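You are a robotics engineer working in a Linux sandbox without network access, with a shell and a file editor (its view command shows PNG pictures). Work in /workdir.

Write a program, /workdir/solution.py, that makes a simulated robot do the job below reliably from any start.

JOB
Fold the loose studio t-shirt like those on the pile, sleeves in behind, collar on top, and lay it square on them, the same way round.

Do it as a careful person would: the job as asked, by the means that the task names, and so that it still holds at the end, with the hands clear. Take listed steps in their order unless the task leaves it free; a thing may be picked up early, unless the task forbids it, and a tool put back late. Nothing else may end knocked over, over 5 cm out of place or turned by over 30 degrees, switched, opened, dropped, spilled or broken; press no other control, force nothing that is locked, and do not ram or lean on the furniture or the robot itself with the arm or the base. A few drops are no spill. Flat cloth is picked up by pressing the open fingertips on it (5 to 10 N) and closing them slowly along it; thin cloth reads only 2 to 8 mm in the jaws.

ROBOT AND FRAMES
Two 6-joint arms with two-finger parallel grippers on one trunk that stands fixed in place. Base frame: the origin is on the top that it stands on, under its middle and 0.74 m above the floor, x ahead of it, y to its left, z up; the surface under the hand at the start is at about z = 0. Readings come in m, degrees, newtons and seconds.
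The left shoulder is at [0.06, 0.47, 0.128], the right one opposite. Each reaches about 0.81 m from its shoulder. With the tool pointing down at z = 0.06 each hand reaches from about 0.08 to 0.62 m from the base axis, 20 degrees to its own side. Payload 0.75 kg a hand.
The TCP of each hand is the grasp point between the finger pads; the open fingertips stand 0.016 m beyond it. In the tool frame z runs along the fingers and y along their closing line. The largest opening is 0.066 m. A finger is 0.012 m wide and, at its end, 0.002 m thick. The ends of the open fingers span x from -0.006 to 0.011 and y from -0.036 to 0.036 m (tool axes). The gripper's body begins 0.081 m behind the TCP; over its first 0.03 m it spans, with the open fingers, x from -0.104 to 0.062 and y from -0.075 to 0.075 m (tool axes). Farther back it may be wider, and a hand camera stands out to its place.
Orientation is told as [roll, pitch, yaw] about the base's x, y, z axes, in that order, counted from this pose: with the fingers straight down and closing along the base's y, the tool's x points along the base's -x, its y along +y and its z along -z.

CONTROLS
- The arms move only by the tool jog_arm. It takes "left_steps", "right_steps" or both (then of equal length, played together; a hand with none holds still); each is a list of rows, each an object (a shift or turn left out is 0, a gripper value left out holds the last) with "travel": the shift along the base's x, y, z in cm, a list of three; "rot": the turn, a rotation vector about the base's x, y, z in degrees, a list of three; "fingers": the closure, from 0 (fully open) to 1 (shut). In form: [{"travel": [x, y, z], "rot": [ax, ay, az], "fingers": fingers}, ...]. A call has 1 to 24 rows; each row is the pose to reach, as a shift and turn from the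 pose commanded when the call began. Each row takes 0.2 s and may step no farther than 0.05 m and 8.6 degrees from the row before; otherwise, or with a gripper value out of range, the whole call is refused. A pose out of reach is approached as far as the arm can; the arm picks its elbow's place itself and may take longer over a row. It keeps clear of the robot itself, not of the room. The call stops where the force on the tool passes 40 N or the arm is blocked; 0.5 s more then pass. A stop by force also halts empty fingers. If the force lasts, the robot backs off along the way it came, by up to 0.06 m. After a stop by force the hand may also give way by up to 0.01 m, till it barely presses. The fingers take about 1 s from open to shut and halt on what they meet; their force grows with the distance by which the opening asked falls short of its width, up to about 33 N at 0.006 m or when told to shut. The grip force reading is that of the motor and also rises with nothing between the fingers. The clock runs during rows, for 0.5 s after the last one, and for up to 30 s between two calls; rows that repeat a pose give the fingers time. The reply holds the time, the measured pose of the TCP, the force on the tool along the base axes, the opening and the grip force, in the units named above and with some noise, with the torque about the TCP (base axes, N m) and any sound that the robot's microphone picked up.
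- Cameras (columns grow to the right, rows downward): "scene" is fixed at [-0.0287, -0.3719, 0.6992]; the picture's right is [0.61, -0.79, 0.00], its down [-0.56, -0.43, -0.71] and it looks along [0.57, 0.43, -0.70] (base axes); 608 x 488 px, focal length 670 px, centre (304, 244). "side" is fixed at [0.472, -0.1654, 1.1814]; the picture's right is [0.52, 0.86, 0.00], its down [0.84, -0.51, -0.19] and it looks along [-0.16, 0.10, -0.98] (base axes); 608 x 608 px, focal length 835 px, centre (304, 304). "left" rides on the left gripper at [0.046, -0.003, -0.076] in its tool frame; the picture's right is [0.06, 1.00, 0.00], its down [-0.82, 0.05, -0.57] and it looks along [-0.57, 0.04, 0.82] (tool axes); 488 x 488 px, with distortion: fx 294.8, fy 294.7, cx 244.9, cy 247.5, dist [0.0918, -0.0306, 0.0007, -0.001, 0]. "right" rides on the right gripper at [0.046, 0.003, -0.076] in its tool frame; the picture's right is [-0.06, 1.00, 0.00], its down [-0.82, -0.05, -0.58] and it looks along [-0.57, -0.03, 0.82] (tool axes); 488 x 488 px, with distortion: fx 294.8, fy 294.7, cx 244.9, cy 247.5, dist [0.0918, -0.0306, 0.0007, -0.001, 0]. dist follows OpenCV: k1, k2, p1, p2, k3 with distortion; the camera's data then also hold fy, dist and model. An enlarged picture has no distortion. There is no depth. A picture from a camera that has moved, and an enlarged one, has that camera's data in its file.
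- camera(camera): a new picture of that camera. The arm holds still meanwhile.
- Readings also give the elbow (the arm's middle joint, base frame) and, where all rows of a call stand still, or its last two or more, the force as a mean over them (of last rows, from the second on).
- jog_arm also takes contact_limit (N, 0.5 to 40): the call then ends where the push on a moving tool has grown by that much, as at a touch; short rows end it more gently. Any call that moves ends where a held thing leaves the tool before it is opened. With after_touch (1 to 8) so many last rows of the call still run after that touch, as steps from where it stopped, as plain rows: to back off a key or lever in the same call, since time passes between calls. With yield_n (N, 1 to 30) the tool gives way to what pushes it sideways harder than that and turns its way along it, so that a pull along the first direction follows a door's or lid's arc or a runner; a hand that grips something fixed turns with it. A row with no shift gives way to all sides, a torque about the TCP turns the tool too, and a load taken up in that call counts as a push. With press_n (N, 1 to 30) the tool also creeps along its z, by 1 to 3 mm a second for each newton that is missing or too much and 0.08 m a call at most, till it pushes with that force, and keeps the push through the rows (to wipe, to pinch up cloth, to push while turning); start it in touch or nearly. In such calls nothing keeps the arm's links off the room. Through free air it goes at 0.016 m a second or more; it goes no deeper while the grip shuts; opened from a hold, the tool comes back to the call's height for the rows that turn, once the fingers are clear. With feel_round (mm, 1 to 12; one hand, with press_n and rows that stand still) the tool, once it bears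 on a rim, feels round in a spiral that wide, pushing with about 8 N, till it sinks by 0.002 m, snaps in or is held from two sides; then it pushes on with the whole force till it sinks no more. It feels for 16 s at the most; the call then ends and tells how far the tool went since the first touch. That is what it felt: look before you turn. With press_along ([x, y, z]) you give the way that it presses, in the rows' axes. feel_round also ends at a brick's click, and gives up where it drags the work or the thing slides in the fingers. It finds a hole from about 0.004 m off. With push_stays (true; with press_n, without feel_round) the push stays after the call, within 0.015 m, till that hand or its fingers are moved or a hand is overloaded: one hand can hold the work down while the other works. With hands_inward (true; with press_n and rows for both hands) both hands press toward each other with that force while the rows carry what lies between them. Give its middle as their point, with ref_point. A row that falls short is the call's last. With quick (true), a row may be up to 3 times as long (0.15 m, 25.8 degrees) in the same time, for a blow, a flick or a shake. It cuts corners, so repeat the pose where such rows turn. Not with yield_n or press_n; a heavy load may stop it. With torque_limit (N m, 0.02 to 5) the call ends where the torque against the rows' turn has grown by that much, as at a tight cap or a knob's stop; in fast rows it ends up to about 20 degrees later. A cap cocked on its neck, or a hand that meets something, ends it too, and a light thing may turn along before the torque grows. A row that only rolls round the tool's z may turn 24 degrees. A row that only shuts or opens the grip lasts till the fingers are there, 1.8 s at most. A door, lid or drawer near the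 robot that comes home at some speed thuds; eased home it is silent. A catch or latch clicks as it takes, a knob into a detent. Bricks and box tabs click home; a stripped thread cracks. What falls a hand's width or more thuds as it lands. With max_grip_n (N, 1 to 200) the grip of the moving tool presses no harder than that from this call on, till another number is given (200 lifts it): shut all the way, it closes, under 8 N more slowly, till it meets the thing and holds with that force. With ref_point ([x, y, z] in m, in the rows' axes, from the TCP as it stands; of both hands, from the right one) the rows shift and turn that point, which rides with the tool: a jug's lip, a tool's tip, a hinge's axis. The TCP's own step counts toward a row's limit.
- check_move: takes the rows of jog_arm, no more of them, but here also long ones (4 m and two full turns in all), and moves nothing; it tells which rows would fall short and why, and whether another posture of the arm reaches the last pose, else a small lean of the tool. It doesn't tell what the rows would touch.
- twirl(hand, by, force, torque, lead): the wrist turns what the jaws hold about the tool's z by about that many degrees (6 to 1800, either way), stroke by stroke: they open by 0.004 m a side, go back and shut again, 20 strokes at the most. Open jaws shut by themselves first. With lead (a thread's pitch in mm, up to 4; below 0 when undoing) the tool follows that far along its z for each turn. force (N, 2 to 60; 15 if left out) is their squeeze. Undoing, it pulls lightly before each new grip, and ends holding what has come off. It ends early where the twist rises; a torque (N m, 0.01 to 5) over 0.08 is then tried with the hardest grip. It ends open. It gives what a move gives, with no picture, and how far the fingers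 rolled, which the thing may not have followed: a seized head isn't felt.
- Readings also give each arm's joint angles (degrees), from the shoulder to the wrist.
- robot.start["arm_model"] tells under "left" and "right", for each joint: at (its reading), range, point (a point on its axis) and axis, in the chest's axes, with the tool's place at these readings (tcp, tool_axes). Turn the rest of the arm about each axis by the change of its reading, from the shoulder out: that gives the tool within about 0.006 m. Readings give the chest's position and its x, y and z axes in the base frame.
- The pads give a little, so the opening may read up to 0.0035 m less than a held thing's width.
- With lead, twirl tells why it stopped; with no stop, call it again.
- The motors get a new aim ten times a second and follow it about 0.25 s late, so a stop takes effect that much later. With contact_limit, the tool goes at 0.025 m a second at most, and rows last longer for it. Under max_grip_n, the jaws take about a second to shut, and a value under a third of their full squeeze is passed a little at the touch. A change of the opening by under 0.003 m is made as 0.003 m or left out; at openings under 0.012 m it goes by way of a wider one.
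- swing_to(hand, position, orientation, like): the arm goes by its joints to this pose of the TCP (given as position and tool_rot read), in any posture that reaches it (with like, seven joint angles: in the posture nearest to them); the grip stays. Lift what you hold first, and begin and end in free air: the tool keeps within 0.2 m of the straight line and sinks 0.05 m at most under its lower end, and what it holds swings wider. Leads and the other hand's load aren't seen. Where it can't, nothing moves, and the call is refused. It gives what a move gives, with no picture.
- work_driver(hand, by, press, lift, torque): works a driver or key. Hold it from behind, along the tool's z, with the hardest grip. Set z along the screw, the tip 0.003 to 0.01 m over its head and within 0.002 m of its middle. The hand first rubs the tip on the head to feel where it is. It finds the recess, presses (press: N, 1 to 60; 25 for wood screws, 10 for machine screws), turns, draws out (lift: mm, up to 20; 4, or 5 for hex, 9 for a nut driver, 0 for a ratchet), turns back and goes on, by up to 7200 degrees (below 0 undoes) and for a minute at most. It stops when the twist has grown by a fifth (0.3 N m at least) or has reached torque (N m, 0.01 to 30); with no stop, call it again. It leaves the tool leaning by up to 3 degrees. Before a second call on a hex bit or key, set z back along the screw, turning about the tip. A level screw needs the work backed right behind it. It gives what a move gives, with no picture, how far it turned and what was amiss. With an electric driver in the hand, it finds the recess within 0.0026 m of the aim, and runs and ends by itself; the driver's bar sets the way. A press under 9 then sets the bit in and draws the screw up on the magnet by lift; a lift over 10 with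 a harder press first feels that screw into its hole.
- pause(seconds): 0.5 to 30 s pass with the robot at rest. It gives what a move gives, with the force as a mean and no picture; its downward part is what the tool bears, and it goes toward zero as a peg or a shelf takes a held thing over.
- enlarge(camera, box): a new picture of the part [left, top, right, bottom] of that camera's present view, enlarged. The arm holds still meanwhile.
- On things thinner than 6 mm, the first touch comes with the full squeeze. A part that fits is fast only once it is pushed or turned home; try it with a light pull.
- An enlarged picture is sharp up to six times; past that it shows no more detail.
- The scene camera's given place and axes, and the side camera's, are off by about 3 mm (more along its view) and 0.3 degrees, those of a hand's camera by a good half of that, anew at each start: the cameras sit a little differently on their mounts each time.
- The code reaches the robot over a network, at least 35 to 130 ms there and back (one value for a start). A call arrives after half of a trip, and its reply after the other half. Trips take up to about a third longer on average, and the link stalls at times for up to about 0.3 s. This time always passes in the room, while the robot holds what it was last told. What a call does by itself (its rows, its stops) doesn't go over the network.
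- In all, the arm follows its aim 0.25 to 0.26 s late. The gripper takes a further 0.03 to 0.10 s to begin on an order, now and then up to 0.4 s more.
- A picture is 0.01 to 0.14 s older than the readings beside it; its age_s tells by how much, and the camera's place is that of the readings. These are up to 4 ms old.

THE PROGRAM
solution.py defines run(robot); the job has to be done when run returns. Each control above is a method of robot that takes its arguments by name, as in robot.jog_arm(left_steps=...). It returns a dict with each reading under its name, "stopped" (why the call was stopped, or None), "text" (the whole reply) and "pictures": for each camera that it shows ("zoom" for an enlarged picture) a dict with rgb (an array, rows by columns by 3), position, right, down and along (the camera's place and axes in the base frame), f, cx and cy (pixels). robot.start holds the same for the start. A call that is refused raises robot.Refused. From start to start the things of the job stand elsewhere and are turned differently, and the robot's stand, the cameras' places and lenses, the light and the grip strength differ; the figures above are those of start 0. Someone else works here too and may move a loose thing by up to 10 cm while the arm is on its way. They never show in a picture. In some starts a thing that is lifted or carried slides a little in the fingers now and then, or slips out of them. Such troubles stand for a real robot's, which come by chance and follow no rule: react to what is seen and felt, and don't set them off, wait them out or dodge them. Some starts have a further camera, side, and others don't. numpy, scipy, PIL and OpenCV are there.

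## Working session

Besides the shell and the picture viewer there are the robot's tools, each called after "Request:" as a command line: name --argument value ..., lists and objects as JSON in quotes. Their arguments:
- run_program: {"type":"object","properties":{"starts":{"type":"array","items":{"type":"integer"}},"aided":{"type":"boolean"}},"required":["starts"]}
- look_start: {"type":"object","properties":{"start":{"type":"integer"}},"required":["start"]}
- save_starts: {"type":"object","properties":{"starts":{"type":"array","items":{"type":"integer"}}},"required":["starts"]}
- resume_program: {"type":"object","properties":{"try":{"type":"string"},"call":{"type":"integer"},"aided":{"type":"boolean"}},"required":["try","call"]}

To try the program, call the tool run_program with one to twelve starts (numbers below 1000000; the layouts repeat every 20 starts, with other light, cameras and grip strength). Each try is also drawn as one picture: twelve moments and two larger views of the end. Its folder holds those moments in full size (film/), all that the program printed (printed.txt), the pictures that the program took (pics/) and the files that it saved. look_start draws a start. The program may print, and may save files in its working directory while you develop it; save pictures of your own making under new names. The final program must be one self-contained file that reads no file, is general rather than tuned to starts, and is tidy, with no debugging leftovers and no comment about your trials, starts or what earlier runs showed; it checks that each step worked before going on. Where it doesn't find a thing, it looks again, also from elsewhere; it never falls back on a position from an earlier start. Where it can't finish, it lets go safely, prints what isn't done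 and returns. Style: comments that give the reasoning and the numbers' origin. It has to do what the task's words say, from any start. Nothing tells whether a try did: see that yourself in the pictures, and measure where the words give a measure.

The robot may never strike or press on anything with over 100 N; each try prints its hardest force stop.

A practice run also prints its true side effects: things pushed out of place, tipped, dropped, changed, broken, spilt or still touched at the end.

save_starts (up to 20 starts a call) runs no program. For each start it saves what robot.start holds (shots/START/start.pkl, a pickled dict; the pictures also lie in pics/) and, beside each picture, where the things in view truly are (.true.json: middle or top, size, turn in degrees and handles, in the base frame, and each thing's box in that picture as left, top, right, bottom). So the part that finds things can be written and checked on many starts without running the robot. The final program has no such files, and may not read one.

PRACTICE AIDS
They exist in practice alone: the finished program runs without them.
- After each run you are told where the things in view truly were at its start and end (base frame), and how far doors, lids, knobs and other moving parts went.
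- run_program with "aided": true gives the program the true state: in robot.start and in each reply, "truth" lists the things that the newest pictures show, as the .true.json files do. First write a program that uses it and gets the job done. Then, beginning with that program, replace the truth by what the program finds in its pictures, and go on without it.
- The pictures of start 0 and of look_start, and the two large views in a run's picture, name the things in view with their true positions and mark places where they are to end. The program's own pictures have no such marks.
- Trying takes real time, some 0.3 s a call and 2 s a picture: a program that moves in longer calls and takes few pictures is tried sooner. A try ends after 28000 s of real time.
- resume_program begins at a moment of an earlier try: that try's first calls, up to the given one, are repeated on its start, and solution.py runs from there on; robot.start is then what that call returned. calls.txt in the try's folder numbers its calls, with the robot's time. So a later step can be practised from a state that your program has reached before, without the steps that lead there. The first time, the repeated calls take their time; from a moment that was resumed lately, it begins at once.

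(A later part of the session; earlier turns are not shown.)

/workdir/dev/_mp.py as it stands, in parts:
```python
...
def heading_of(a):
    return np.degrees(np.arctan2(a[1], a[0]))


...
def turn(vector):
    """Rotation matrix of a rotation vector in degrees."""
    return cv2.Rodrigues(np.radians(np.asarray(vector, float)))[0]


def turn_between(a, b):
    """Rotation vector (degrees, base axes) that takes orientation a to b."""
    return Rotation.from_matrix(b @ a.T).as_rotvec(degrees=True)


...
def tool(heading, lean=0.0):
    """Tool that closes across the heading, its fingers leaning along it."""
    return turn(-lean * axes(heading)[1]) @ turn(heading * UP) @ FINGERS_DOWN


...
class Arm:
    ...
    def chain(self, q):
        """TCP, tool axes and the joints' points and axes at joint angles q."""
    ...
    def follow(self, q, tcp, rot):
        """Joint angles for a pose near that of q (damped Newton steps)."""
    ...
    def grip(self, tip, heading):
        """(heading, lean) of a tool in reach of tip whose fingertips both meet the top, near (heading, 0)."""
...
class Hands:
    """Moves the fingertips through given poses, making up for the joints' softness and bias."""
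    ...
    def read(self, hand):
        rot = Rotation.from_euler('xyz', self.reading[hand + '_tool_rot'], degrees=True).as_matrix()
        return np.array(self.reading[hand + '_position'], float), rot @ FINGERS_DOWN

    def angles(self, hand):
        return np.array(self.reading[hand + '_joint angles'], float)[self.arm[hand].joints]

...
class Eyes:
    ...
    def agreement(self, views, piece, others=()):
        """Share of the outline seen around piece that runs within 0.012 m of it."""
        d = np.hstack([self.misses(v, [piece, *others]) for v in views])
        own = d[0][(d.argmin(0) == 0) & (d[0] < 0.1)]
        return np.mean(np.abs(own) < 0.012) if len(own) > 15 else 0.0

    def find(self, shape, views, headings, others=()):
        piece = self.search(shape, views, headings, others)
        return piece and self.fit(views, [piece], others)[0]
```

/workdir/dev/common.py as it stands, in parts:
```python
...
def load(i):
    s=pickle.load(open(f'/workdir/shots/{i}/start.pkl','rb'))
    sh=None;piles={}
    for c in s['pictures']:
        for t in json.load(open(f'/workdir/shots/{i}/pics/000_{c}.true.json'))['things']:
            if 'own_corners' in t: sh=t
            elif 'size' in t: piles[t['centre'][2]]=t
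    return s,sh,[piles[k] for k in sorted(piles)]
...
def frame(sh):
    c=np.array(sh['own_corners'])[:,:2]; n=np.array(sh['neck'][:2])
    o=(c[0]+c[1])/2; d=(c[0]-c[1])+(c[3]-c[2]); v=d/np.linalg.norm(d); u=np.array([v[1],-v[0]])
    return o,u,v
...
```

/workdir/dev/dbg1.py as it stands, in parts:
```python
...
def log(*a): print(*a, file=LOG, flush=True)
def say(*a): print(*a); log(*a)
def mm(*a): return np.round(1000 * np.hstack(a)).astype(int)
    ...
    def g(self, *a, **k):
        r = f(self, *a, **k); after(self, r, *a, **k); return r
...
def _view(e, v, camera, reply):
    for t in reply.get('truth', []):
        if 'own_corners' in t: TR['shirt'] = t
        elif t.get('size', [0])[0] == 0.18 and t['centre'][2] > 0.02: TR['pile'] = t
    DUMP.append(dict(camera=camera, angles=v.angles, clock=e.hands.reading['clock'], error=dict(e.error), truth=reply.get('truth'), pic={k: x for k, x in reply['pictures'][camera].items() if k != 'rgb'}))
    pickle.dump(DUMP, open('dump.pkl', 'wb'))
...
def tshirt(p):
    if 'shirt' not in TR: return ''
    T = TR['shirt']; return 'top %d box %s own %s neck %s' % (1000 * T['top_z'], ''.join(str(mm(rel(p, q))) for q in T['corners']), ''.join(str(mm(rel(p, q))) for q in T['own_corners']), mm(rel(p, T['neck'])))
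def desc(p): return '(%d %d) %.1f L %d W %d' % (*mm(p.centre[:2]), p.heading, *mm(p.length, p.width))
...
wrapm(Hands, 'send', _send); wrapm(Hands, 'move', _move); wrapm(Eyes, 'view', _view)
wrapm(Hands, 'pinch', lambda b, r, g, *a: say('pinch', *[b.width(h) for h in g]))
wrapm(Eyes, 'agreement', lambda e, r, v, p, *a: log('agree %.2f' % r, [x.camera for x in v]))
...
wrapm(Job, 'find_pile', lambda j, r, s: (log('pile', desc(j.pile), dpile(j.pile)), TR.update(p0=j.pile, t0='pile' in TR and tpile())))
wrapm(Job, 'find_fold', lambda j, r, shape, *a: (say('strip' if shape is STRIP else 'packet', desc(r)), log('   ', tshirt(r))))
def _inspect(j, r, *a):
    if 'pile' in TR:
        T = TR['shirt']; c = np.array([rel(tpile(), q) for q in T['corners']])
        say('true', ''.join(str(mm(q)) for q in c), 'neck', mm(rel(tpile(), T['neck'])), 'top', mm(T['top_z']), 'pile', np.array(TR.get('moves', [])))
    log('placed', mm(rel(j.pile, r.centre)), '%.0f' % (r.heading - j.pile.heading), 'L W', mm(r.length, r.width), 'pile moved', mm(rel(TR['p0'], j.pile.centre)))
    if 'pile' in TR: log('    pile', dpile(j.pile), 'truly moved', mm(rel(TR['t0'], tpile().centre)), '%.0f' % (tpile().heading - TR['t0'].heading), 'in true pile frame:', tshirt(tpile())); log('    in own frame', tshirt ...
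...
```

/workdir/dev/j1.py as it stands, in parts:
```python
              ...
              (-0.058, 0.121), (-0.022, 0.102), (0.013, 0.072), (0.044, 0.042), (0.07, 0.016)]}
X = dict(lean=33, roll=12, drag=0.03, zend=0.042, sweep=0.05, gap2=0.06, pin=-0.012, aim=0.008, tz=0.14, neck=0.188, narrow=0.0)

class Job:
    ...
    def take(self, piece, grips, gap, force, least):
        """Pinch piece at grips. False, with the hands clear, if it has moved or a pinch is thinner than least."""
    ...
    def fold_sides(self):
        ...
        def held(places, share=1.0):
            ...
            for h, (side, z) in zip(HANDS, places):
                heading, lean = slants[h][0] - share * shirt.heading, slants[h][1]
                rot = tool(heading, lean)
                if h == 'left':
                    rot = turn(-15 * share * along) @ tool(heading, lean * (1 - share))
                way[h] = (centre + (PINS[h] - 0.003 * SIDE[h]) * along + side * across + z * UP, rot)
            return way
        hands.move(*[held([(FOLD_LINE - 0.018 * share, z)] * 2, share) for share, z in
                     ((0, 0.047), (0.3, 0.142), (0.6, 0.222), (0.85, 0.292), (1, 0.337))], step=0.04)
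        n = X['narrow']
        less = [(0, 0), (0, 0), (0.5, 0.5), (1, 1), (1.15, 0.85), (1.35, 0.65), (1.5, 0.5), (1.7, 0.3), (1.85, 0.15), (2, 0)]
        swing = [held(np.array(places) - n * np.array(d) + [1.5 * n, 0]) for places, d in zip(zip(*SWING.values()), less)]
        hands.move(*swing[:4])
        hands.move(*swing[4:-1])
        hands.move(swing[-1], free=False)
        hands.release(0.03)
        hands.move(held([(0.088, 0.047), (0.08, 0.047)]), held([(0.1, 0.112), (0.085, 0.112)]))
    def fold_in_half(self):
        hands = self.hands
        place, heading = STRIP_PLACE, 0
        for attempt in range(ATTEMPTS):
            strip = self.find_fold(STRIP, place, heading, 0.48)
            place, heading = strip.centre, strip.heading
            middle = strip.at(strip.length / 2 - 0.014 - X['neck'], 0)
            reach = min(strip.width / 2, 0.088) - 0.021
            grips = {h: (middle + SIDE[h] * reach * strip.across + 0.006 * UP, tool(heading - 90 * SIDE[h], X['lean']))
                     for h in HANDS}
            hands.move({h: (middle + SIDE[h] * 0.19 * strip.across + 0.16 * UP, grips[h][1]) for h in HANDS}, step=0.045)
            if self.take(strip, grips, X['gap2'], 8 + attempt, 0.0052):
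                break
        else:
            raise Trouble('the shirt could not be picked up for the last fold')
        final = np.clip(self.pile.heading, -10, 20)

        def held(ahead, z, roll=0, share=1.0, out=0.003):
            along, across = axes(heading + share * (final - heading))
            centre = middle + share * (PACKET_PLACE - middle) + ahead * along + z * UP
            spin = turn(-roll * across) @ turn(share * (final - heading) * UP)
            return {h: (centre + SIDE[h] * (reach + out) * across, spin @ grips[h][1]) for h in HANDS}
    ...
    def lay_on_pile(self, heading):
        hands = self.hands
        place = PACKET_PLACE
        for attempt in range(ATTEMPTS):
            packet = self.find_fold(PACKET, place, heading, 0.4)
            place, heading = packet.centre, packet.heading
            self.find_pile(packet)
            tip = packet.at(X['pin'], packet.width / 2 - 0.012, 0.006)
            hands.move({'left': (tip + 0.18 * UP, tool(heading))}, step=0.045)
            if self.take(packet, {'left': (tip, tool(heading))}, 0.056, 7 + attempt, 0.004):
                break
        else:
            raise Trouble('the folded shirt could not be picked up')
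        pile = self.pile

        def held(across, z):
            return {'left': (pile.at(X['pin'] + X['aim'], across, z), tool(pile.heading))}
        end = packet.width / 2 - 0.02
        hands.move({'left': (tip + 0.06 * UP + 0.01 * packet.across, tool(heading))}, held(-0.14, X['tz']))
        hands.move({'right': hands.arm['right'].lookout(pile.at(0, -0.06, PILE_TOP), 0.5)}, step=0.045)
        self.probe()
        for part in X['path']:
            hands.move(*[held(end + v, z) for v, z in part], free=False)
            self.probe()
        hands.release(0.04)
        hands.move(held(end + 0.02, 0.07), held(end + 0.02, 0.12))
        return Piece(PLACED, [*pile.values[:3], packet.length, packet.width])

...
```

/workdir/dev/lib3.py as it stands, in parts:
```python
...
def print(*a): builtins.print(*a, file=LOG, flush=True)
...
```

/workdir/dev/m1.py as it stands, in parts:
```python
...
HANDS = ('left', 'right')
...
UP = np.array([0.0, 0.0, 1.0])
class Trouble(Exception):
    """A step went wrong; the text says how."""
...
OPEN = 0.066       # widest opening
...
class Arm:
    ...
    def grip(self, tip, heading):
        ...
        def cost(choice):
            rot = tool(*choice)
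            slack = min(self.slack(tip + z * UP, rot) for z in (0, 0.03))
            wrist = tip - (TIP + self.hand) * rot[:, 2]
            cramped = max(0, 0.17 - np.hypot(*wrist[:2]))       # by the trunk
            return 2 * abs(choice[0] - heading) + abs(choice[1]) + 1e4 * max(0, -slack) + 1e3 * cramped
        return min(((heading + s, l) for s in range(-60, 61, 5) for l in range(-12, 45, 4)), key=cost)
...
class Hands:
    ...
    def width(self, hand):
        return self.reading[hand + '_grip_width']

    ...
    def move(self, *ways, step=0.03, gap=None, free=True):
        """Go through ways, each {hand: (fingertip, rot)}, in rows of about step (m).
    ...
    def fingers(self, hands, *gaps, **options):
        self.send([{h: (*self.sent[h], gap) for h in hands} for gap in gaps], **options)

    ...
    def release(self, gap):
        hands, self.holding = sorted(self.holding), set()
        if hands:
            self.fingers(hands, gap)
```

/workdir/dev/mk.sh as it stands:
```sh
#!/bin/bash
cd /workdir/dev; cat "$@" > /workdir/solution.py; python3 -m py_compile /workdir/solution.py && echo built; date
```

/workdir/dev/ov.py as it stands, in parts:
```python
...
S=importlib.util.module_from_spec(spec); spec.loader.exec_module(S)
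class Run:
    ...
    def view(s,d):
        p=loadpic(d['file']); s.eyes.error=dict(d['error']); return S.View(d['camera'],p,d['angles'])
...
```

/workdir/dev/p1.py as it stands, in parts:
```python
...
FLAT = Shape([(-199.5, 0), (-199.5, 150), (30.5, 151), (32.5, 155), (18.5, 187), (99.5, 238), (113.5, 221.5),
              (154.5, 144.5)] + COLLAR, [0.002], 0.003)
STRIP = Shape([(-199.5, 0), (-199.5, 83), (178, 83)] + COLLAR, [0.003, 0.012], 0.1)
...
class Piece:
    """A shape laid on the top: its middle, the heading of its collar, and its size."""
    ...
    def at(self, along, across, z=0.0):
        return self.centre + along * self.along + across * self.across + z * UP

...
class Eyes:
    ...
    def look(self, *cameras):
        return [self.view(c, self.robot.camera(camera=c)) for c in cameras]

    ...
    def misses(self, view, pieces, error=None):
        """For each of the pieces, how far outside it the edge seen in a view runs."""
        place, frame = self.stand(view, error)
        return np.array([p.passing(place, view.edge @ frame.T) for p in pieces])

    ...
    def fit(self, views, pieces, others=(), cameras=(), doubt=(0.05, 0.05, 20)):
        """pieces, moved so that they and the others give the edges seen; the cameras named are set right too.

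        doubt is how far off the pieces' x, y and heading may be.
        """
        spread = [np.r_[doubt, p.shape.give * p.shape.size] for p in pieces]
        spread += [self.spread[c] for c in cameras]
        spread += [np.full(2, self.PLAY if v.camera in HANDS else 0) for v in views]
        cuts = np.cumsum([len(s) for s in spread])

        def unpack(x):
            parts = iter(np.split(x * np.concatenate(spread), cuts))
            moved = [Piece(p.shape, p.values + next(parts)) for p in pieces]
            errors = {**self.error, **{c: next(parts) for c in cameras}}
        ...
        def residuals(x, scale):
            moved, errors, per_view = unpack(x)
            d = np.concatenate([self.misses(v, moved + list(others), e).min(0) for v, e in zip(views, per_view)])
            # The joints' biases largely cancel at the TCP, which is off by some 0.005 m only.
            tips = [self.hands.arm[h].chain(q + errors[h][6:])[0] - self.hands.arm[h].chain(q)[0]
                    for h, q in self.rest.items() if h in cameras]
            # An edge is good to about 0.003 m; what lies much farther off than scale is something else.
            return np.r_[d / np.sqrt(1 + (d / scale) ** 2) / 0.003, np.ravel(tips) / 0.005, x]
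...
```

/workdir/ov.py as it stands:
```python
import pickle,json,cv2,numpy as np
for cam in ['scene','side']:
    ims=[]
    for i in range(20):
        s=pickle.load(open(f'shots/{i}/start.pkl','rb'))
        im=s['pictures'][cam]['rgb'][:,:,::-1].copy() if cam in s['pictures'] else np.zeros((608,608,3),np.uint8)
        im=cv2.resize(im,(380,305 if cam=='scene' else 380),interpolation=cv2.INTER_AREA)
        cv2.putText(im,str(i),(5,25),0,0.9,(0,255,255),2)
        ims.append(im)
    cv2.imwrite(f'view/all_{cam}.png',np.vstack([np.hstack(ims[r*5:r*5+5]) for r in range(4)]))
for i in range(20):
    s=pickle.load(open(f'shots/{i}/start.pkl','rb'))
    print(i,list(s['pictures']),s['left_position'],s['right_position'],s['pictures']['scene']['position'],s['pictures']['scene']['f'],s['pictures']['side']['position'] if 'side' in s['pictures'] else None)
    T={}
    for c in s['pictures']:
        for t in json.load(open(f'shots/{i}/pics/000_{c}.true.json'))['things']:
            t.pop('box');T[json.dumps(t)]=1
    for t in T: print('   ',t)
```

View /workdir/view/m.png

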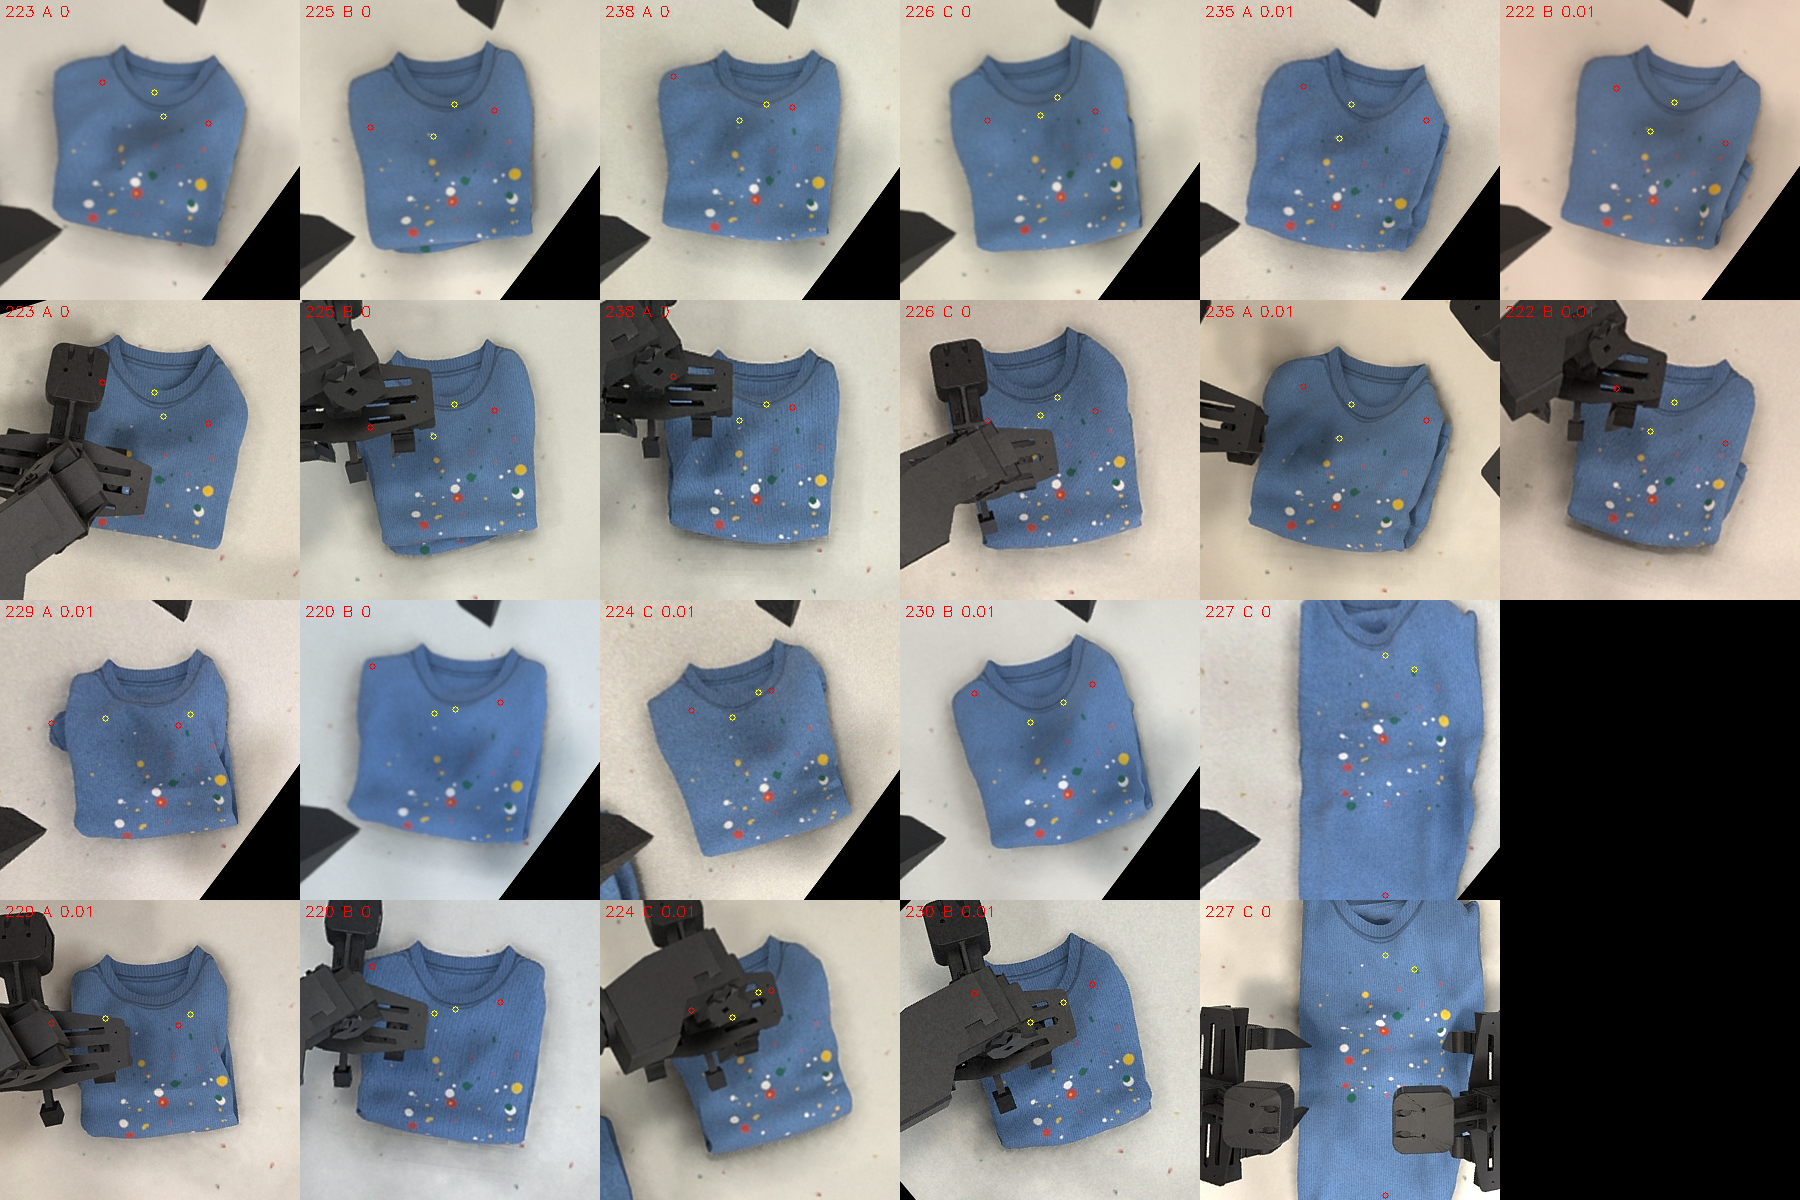

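```bash
cd /workdir && cat runs/020_start227/log.txt | cut -c1-210 | sed -n 5,34p; ls runs/020_start227/pics runs/020_start230/pics | grep png | tr '\n' ' '; sed -n 20,32p runs/020_start227/calls.txt | cut -c1-250
```

```text
agree 1.00 ['right']
agree 1.00 ['left', 'right', 'scene', 'side', 'left']
shirt (409 -193) 7.3 L 398 W 475 top 9 box [104 227][-201  150][-203 -152][ 102 -232] own [-201  150][-203 -152][ 102 -232][104 227] neck [183  -3] [-0.5 -2.8  3.   3.6 -3.6  2.1] [ 1.4  0.5 -0.1 -3.  -0.8 -3.9
t=9.4 left [290 250 320] err=[ 1  0 -6] w=0.0659 q=[ 35.  -1.  73.  12. 114.  81.] right [ 300 -330  220] err=[-1 -3  7] w=0.0659 q=[ 28. -13. 101.   4.  97.  -7.]
t=12.3 left [371 272 314] err=[0 0 1] w=0.0659 q=[ 32.   9.  59.  -2. 116.  -2.] right [ 300 -330  220] err=[ 1  1 -3] w=0.0659 q=[ 29. -13. 103.   3.  94.  -6.]
agree 0.98 ['left']
pile (416 242) -2.0 L 186 W 173 err [-3  3] -0.0
grip [ 216 -133    2] -35 24
grip [555 -89   2] 0 20
t=15.5 left [ 216 -133  182] err=[2 0 3] w=0.0659 q=[ 83.  40.  43. -25.  75.  56.] right [ 561 -129  182] err=[0 1 1] w=0.0659 q=[37. 36. 46. -8. 76. 36.]
t=16.8 left [ 216 -133   77] err=[-2 -1  1] w=0.0359 q=[ 83.  50.  42. -24.  75.  56.] right [555 -89  77] err=[2 0 1] w=0.0359 q=[40. 46. 47. -9. 70. 40.]
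agree 0.89 ['scene', 'side', 'left', 'right']
t=18.5 left [ 216 -133   42] err=[1 0 1] w=0.0359 q=[ 82.  52.  44. -24.  72.  56.] right [555 -89  42] err=[1 1 1] w=0.0359 q=[40. 48. 49. -9. 67. 41.]
t=19.4 left [ 216 -133   14] err=[2 0 0] w=0.0359 q=[ 82.  54.  47. -24.  69.  58.] right [555 -89  14] err=[0 1 0] w=0.0359 q=[ 40.  49.  52. -10.  62.  42.]
pinch 0.0029 0.004
t=31.1 left [149  -9 337] err=[-2  4 -7] w=0.0027 q=[79. 17. 48. -0. 97. 42.] right [497  -9 337] err=[ -3  -2 -14] w=0.004 q=[ 52.  25.  48. -21.  60.  66.]
t=34.2 left [ 149 -227  127] err=[ 1 -2  1] w=0.0027 q=[82. 50. 41.  0. 51. 43.] right [ 497 -207  147] err=[0 0 4] w=0.004 q=[ 35.  19.  78. -10.  70.  43.]
t=36.9 left [149 -36  34] err=[-2  0 -1] w=0.0027 q=[80. 30. 84.  0. 56. 40.] right [497 -31  42] err=[0 0 1] w=0.004 q=[ 49.  49.  46. -14.  71.  58.]
t=37.9 left [149  -5  16] err=[0 0 0] w=0.0027 q=[78. 27. 94.  2. 50. 38.] right [497  -5  16] err=[-1 -1  0] w=0.004 q=[ 51.  52.  46. -15.  65.  62.]
t=40.8 left [149  25 112] err=[-3  2  0] w=0.0296 q=[78. 14. 93.  1. 63. 37.] right [497  10 112] err=[ 4 -2 -5] w=0.0298 q=[ 52.  48.  39. -16.  71.  62.]
t=43.3 left [320 240 220] err=[-3 -2 -5] w=0.0657 q=[42.  1. 88. -2. 95. -6.] right [ 250 -197  349] err=[-4 -2  4] w=0.0659 q=[ 54.  -7.  70.   3. 108.   5.]
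strip (336 -84) 1.0 L 385 W 187
    top 36 box [170  87][-201   87][-191  -71][165 -99] own [-192   45][-153    0][106  -1][ 92 -35] neck [188   7]
t=46.1 left [323 106 160] err=[2 1 3] w=0.0657 q=[ 43.   6. 100.  26.  59. -62.] right [ 330 -274  160] err=[0 2 0] w=0.0659 q=[ 15. -12. 120.  39.  68. -84.]
t=47.6 left [326 -17  81] err=[0 1 0] w=0.0597 q=[ 54.  28.  84.  25.  49. -54.] right [ 328 -151   81] err=[ 0 -4 -2] w=0.0599 q=[ 34.   4. 118.  43.  46. -77.]
agree 0.80 ['scene', 'side', 'left', 'right']
t=49.1 left [326 -17  46] err=[ 0 -2  1] w=0.0597 q=[ 55.  30.  87.  28.  44. -57.] right [ 328 -151   46] err=[2 2 1] w=0.0599 q=[ 35.   9. 120.  49.  41. -84.]
t=50.0 left [326 -17  18] err=[-1 -1 -1] w=0.0597 q=[ 55.  33.  89.  31.  40. -62.] right [ 328 -151   18] err=[-1  0 -1] w=0.0599 q=[ 35.  12. 122.  55.  37. -92.]
pinch 0.0047 0.0036
t=59.1 left [326 -17 161] err=[-2  4 -8] w=0.0599 q=[ 54.  24.  75.  20.  62. -46.] right [ 328 -151  161] err=[ 1 -4  1] w=0.0599 q=[ 34.  -2. 107.  35.  61. -64.]
000_left.png 000_right.png 000_scene.png 000_side.png 002_left.png 003_scene.png 004_side.png 006_right.png 007_left.png 010_left.png 012_left.png 016_scene.png 017_side.png 018_left.png 019_right.png 035_right.png 039_scene.png 040_side.png 041_left.png 042_right.png 053_right.png 056_scene.png 057_side.png 058_left.png 059_right.png 070_right.png 073_scene.png 074_side.png 075_left.png 076_right.png 000_left.png 000_right.png 000_scene.png 000_side.png 002_left.png 003_scene.png 004_side.png 006_right.png 007_left.png 010_left.png 012_left.png 016_scene.png 017_side.png 018_left.png 019_right.png 035_right.png 039_scene.png 040_side.png 041_left.png 042_right.png 058_right.png 060_left.png 064_scene.png 065_side.png 066_left.png 077_right.png 079_left.png 081_left.png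 084_left.png 086_left.png 089_left.png 091_left.png 093_left.png 095_left.png 20 21.1 s jog_arm
21 27.1 s jog_arm
22 27.9 s jog_arm
23 31.1 s jog_arm
24 34.2 s jog_arm
25 36.9 s jog_arm
26 37.9 s jog_arm
27 39.2 s jog_arm
28 40.8 s jog_arm
29 43.3 s jog_arm
30 43.4 s camera
31 46.1 s jog_arm
32 47.6 s jog_arm
```

View /workdir/runs/020_start227/film.png

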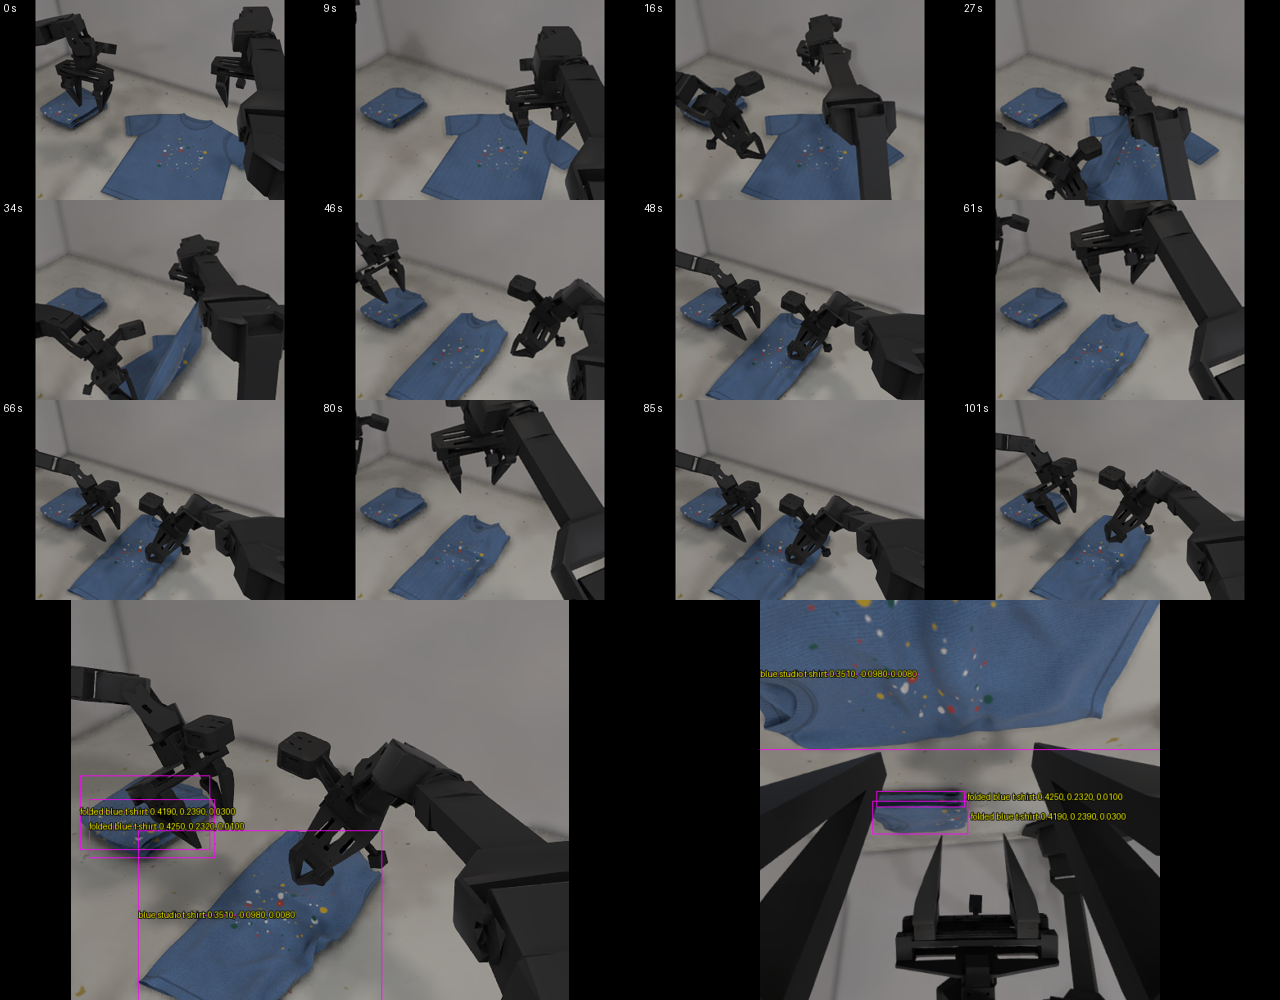

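```bash
cd /workdir/dev && cat > t7.py <<'E'
from ov import *
R=Run('020','230'); T=[]
for d in [d for d in R.D if d['camera']=='left']:
    nm=os.path.basename(d['file'])
    if nm[:3] not in ('010','060','079','084','089','093'): continue
    v=R.view(d); pl=load(10)[2][-1]
    p=R.eyes.find(S.PILE,[v],range(-180,180,10))
    print(nm,p and p.values, p and R.eyes.agreement([v],p), d['angles'])
    im=cv2.imread(d['file']); im[v.evidence==0]//=3; e=cv2.Canny((v.evidence>0).astype(np.uint8)*255,50,100); im[e>0]=(0,0,255); T.append(im)
while len(T)%3: T.append(T[0]*0)
cv2.imwrite('/workdir/view/m.png',np.vstack([np.hstack(T[i:i+3]) for i in range(0,len(T),3)]))
E
python3 t7.py; grep -n "^pile\|^shirt\|agree" ../runs/020_start230/log.txt | cut -c1-250
```

```text
010_left.png [ 0.2322  0.2573 34.6246  0.1869  0.1723] 1.0 [ 33.3  -3.4  74.5  19.1 109.8  86.7]
060_left.png [ 0.2304  0.2569 35.1079  0.1861  0.172 ] 0.9891304347826086 [ 35.6 -12.1  83.3  18.8 109.4  84.4]
079_left.png [ 0.2316  0.2579 35.1558  0.1863  0.1721] 1.0 [ 27.2 -12.9  86.2  23.4 110.4  77.4]
084_left.png [ 0.2308  0.2575 34.8765  0.1864  0.1719] 1.0 [ 36.8 -12.2  82.9  19.2 109.4  85. ]
089_left.png [ 0.2309  0.258  35.2273  0.1867  0.172 ] 1.0 [ 25.  -12.9  85.4  23.6 111.5  77.2]
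093_left.png [ 0.2309  0.258  35.3918  0.1864  0.1721] 1.0 [ 28.2 -13.5  85.8  23.6 111.1  78.4]
4:agree 1.00 ['left']
5:agree 1.00 ['right']
6:agree 1.00 ['left', 'right', 'scene', 'side', 'left']
7:shirt (410 -147) 9.5 L 399 W 476 top 9 box [110 229][-195  149][-196 -151][ 110 -232] own [-195  149][-196 -151][ 110 -232][110 229] neck [189   0] [ 1.1  1.  -1.  -4.   2.9 -3.1] [-0.9  0.1  0.1  1.6  2.   0.3]
10:agree 1.00 ['left']
11:pile (234 258) 34.7 L 186 W 172 err [-5  4] -0.3
16:agree 0.94 ['scene', 'side', 'left', 'right']
30:agree 0.95 ['scene', 'side', 'left', 'right']
43:agree 0.99 ['left']
44:pile (227 266) 35.6 L 186 W 172 err [-6 15] 0.6
47:agree 0.73 ['scene', 'side', 'left']
56:agree 0.52 ['left']
59:agree 0.60 ['left']
62:agree 0.69 ['left']
65:agree 0.55 ['left']
```

View /workdir/view/m.png

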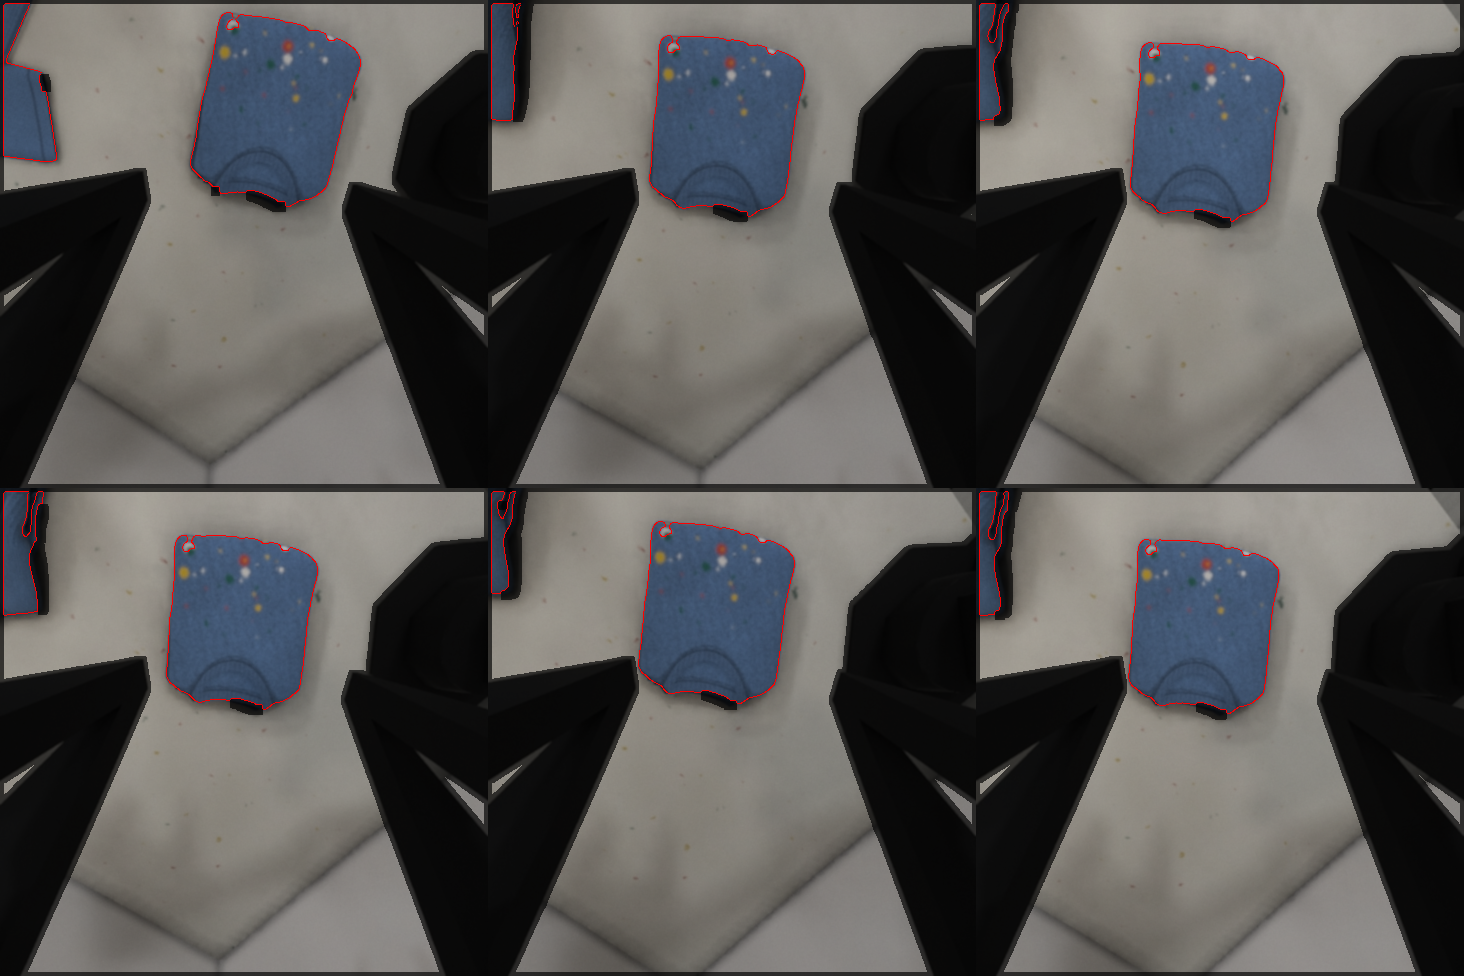

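```bash
cd /workdir/dev && python3 - <<'E'
s=open('p1.py').read()
s=s.replace('''        """pieces, moved so that they and the others give the edges seen; the cameras named are set right too.

        doubt is how far off the pieces' x, y and heading may be.
        """
''','''        """pieces, moved so that they give the edges seen; the cameras named are set right too.

        Edges nearer to one of the others are left out. doubt is how far off the pieces' x, y and heading may be.
        """
        own = [self.misses(v, [*pieces, *others]).argmin(0) < len(pieces) for v in views]
''')
s=s.replace('''            d = np.concatenate([self.misses(v, moved + list(others), e).min(0) for v, e in zip(views, per_view)])''','''            d = np.concatenate([self.misses(v, moved, e).min(0)[mine] for v, e, mine in zip(views, per_view, own)])''')
open('p1.py','w').write(s)
E
cat > t8.py <<'E'
from ov import *
PINS = {'left': -0.1835, 'right': 0.1585}
def seg(p,a,b):
    t=np.clip((p-a)@(b-a)/((b-a)@(b-a)),0,1); return np.linalg.norm(p-a-t[:,None]*(b-a),axis=1).min()
for i in range(20):
    st,sh,pl=load(i)
    class R: start=st
    H=S.Hands(R); o,u,v=frame(sh); shirt=S.Piece(S.FLAT,[*(o+0.1995*u),S.heading_of(u),*S.FLAT.size]); out={}
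    for h in S.HANDS:
        tip=shirt.at(PINS[h],0.08,0.002); g=H.arm[h].grip(tip,shirt.heading); rot=S.tool(*g); q=H.angles(h)
        for k in np.linspace(0.1,1,10):
            p0,r0=H.read(h); q=H.arm[h].follow(q,p0+k*(tip-S.TIP*rot[:,2]-p0),S.turn(k*S.turn_between(r0,rot))@r0)
        out[h]=(tip,rot,H.arm[h].chain(q)[2],g)
    tip,rot,P,_=out['left']; pts=np.array([tip+rot@[x,y,z] for x in (-0.104,0.062) for y in (-0.075,0,0.075) for z in (-0.097,-0.13)]+list(P[4:5]))
    Q=out['right'][2]
    print(i,round(shirt.heading),out['left'][0][:2].round(2),[round(out[h][3][0]-shirt.heading) for h in S.HANDS],[out[h][3][1] for h in S.HANDS],'body-forearm %.3f wrist-forearm %.3f'%(seg(pts[:-1],Q[2],Q[4]),seg(pts[-1:],Q[2],Q[4])), 'tip',out['right'][0][:2].round(2))
E
python3 t8.py
```

```text
0 17 [ 0.23 -0.14] [-45, 0] [28, 28] body-forearm 0.113 wrist-forearm 0.219 tip [ 0.56 -0.04]
1 4 [ 0.23 -0.03] [0, 5] [0, 44] body-forearm 0.059 wrist-forearm 0.150 tip [ 0.57 -0.01]
2 -4 [ 0.12 -0.02] [0, 0] [-12, 12] body-forearm 0.166 wrist-forearm 0.207 tip [ 0.46 -0.04]
3 4 [ 0.24 -0.03] [0, 5] [0, 44] body-forearm 0.057 wrist-forearm 0.149 tip [ 0.58 -0.01]
4 4 [ 0.18 -0.08] [0, 0] [0, 20] body-forearm 0.119 wrist-forearm 0.182 tip [ 0.53 -0.05]
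5 6 [ 0.22 -0.02] [0, 5] [0, 44] body-forearm 0.056 wrist-forearm 0.150 tip [0.56 0.01]
6 3 [ 0.13 -0.03] [0, 0] [-12, 20] body-forearm 0.139 wrist-forearm 0.173 tip [ 0.47 -0.01]
7 7 [ 0.21 -0.14] [-30, 0] [28, 16] body-forearm 0.133 wrist-forearm 0.254 tip [ 0.55 -0.1 ]
8 7 [ 0.17 -0.04] [0, 0] [0, 32] body-forearm 0.093 wrist-forearm 0.166 tip [0.51 0.  ]
9 11 [ 0.22 -0.11] [-20, 0] [24, 32] body-forearm 0.098 wrist-forearm 0.211 tip [ 0.56 -0.04]
10 9 [ 0.22 -0.1 ] [-15, 0] [20, 28] body-forearm 0.095 wrist-forearm 0.204 tip [ 0.56 -0.04]
11 4 [ 0.23 -0.08] [0, 0] [16, 32] body-forearm 0.087 wrist-forearm 0.191 tip [ 0.57 -0.06]
12 6 [ 0.17 -0.14] [-40, 0] [20, 8] body-forearm 0.159 wrist-forearm 0.257 tip [ 0.51 -0.1 ]
13 2 [ 0.21 -0.08] [0, 0] [4, 24] body-forearm 0.110 wrist-forearm 0.185 tip [ 0.55 -0.07]
14 5 [ 0.2  -0.02] [0, 0] [0, 44] body-forearm 0.060 wrist-forearm 0.149 tip [0.54 0.01]
15 0 [ 0.16 -0.02] [0, 0] [-4, 28] body-forearm 0.112 wrist-forearm 0.180 tip [ 0.5  -0.01]
16 5 [ 0.15 -0.07] [0, 0] [0, 16] body-forearm 0.130 wrist-forearm 0.198 tip [ 0.5  -0.04]
17 7 [ 0.23 -0.03] [0, 5] [0, 44] body-forearm 0.056 wrist-forearm 0.146 tip [0.56 0.01]
18 4 [ 0.26 -0.08] [0, 0] [20, 40] body-forearm 0.065 wrist-forearm 0.183 tip [ 0.6  -0.06]
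19 5 [ 0.24 -0.08] [0, 0] [8, 36] body-forearm 0.075 wrist-forearm 0.163 tip [ 0.58 -0.05]
```

```bash
cd /workdir/dev && cp m1.py /tmp/m1.bak && for rule in "2 * abs(choice[0] - heading) + abs(choice[1]) + 20 * max(0, choice[1] - 28)" "2 * abs(choice[0] - heading) + abs(choice[1]) + 20 * max(0, choice[1] - 32)"; do cp /tmp/m1.bak m1.py; python3 - "$rule" <<'E'
import sys
s=open('m1.py').read().replace("2 * abs(choice[0] - heading) + abs(choice[1])",sys.argv[1]); open('m1.py','w').write(s)
E
python3 t8.py | egrep '^(1|3|5|14|17|18|19|8|11) '; echo; done; cp /tmp/m1.bak m1.py
```

```text
1 4 [ 0.23 -0.03] [0, 35] [0, 32] body-forearm 0.112 wrist-forearm 0.206 tip [ 0.57 -0.01]
3 4 [ 0.24 -0.03] [0, 20] [0, 36] body-forearm 0.088 wrist-forearm 0.180 tip [ 0.58 -0.01]
5 6 [ 0.22 -0.02] [0, 25] [0, 36] body-forearm 0.093 wrist-forearm 0.188 tip [0.56 0.01]
8 7 [ 0.17 -0.04] [0, 5] [0, 28] body-forearm 0.102 wrist-forearm 0.178 tip [0.51 0.  ]
11 4 [ 0.23 -0.08] [0, 5] [16, 28] body-forearm 0.096 wrist-forearm 0.201 tip [ 0.57 -0.06]
14 5 [ 0.2  -0.02] [0, 35] [0, 28] body-forearm 0.121 wrist-forearm 0.214 tip [0.54 0.01]
17 7 [ 0.23 -0.03] [0, 20] [0, 36] body-forearm 0.086 wrist-forearm 0.177 tip [0.56 0.01]
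18 4 [ 0.26 -0.08] [0, 20] [20, 32] body-forearm 0.099 wrist-forearm 0.216 tip [ 0.6  -0.06]
19 5 [ 0.24 -0.08] [0, 20] [8, 28] body-forearm 0.102 wrist-forearm 0.195 tip [ 0.58 -0.05]

1 4 [ 0.23 -0.03] [0, 35] [0, 32] body-forearm 0.112 wrist-forearm 0.206 tip [ 0.57 -0.01]
3 4 [ 0.24 -0.03] [0, 20] [0, 36] body-forearm 0.088 wrist-forearm 0.180 tip [ 0.58 -0.01]
5 6 [ 0.22 -0.02] [0, 25] [0, 36] body-forearm 0.093 wrist-forearm 0.188 tip [0.56 0.01]
8 7 [ 0.17 -0.04] [0, 0] [0, 32] body-forearm 0.093 wrist-forearm 0.166 tip [0.51 0.  ]
11 4 [ 0.23 -0.08] [0, 0] [16, 32] body-forearm 0.087 wrist-forearm 0.191 tip [ 0.57 -0.06]
14 5 [ 0.2  -0.02] [0, 20] [0, 32] body-forearm 0.102 wrist-forearm 0.191 tip [0.54 0.01]
17 7 [ 0.23 -0.03] [0, 20] [0, 36] body-forearm 0.086 wrist-forearm 0.177 tip [0.56 0.01]
18 4 [ 0.26 -0.08] [0, 20] [20, 32] body-forearm 0.099 wrist-forearm 0.216 tip [ 0.6  -0.06]
19 5 [ 0.24 -0.08] [0, 5] [8, 32] body-forearm 0.084 wrist-forearm 0.174 tip [ 0.58 -0.05]
```

```bash
cd /workdir/dev && python3 - <<'E'
s=open('m1.py').read()
s=s.replace('''            return 2 * abs(choice[0] - heading) + abs(choice[1]) + 1e4 * max(0, -slack) + 1e3 * cramped''','''            sprawl = max(0, choice[1] - 32)                     # the forearm would come near the other hand
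            return 2 * abs(choice[0] - heading) + abs(choice[1]) + 20 * sprawl + 1e4 * max(0, -slack) + 1e3 * cramped''')
open('m1.py','w').write(s)
s=open('j1.py').read()
s=s.replace("(0.85, 0.292), (1, 0.337))], step=0.04)","(0.85, 0.292), (1, 0.36))], step=0.04)\n        hands.fingers(HANDS, None, None, None)")
s=s.replace('''            middle = strip.at(strip.length / 2 - 0.014 - X['neck'], 0)
            reach = min(strip.width / 2, 0.088) - 0.021
''','''            middle = strip.at(strip.length / 2 - 0.014 - X['neck'] + (0, -0.008, 0.008)[attempt], 0)
            reach = min(strip.width / 2, 0.09) - (0.021, 0.014, 0.028)[attempt]
''')
s=s.replace("X['gap2'], 8 + attempt, 0.0052)","X['gap2'], 8 + attempt, (0.0052, 0.0044, 0.003)[attempt])")
a=s.index("            tip = packet.at(X['pin']"); b=s.index("        else:\n            raise Trouble('the folded shirt could not be picked up')")
s=s[:a]+'''            tip = packet.at(X['pin'], packet.width / 2 - X['inset'], 0.006)
            rot = turn(-X['tilt'] * packet.along) @ tool(heading)
            hands.move({'left': (tip + 0.18 * UP, rot)}, step=0.045)
            if self.take(packet, {'left': (tip, rot)}, OPEN, 7 + attempt, 0.004):
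                break
'''+s[b:]
s=s.replace('''            return {'left': (pile.at(X['pin'] + X['aim'], across, z), tool(pile.heading))}
        end = packet.width / 2 - 0.02
        hands.move({'left': (tip + 0.06 * UP + 0.01 * packet.across, tool(heading))}, held(-0.14, X['tz']))
''','''            return {'left': (pile.at(X['pin'] + X['aim'], across, z), turn((pile.heading - heading) * UP) @ rot)}
        end = packet.width / 2 - X['inset'] - 0.018
        hands.move({'left': (tip + 0.06 * UP - 0.02 * packet.across, turn(-20 * packet.along) @ tool(heading))})
        self.eyes.look('left', *self.eyes.fixed)
        hands.move(held(-0.14, X['tz']))
''')
s=s.replace("aim=0.008","aim=0.012, inset=0.026, tilt=0")
s=s.replace("hands.release(0.04)\n        hands.move(held(end + 0.02, 0.07), held(end + 0.02, 0.12))","hands.release(0.05)\n        hands.move(held(end + 0.025, 0.07), held(end + 0.025, 0.12))")
open('j1.py','w').write(s)
s=open('dbg1.py').read()
s=s.replace("    DUMP.append(dict(camera=camera,","""    import sys
    f = sys._getframe(); tag = None
    while f and not tag:
        n = f.f_code.co_name
        if n in ('find_shirt', 'find_pile', 'take', 'probe', 'inspect', 'lay_on_pile', 'fold_in_half', 'fold_sides', 'smooth'): tag = n
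        if n == 'find_fold': tag = 'strip' if f.f_locals['shape'] is STRIP else 'packet'
        f = f.f_back
    DUMP.append(dict(tag=tag, camera=camera,""")
s=s.replace("say('pinch', *[b.width(h) for h in g]))","(say('pinch', *[b.width(h) for h in g]), log('   tips', *[mm(b.tip(h)[0] - g[h][0]) for h in g])))")
s=s.replace("(say('strip' if shape is STRIP else 'packet', desc(r)), log('   ', tshirt(r)))","(say('S' if shape is STRIP else 'P', *mm(r.length, r.width)), log('   ', desc(r), tshirt(r)))")
s=s.replace("        say('true', ","        (say if TR.get('seen') else log)('true', ").replace("    log('placed', mm","    TR['seen'] = 1; log('placed', mm")
open('dbg1.py','w').write(s)
E
cat > x1.py <<'E'

def vary(k):
    X.update(tz=0.11, path=[[(-0.11, 0.12)], [(-0.07, 0.135)], [(-0.03, 0.14)], [(-0.005, 0.09), (0, 0.06)]], narrow=0.008)
    inset, tilt = {3: (26, 0), 7: (26, 0), 10: (26, 0), 5: (26, 9), 14: (26, 9), 15: (26, 9), 18: (36, 0), 6: (36, 0), 12: (36, 0), 2: (20, 15), 1: (20, 15), 13: (20, 15)}.get(k, (26, 9))
    X.update(inset=inset / 1000, tilt=tilt); say(inset, tilt)
E
./mk.sh m1.py p1.py j1.py dbg1.py x1.py && OMP_NUM_THREADS=1 python3 fake2.py $(seq 0 19) | grep -v '^[0-9]'
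```

```text
built
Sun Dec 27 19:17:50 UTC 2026
   0 trunk left 10 [ 0.166 -0.031  0.291]
   0 trunk left 20 [ 0.151 -0.034  0.056]
   6 trunk left 0 [0.06  0.149 0.271]
   6 joint left 70 [0.044 0.318 0.247] [113. -20. 114. -14. 119.  71.]
   6 joint left 90 [0.045 0.319 0.245] [113. -20. 114. -15. 118.  71.]
   7 trunk left 10 [ 0.155 -0.012  0.322]
   7 trunk left 20 [0.145 0.011 0.385]
   9 trunk left 10 [0.145 0.009 0.389]
   12 trunk left 10 [ 0.154 -0.028  0.288]
   12 trunk left 20 [ 0.15  -0.02   0.042]
```

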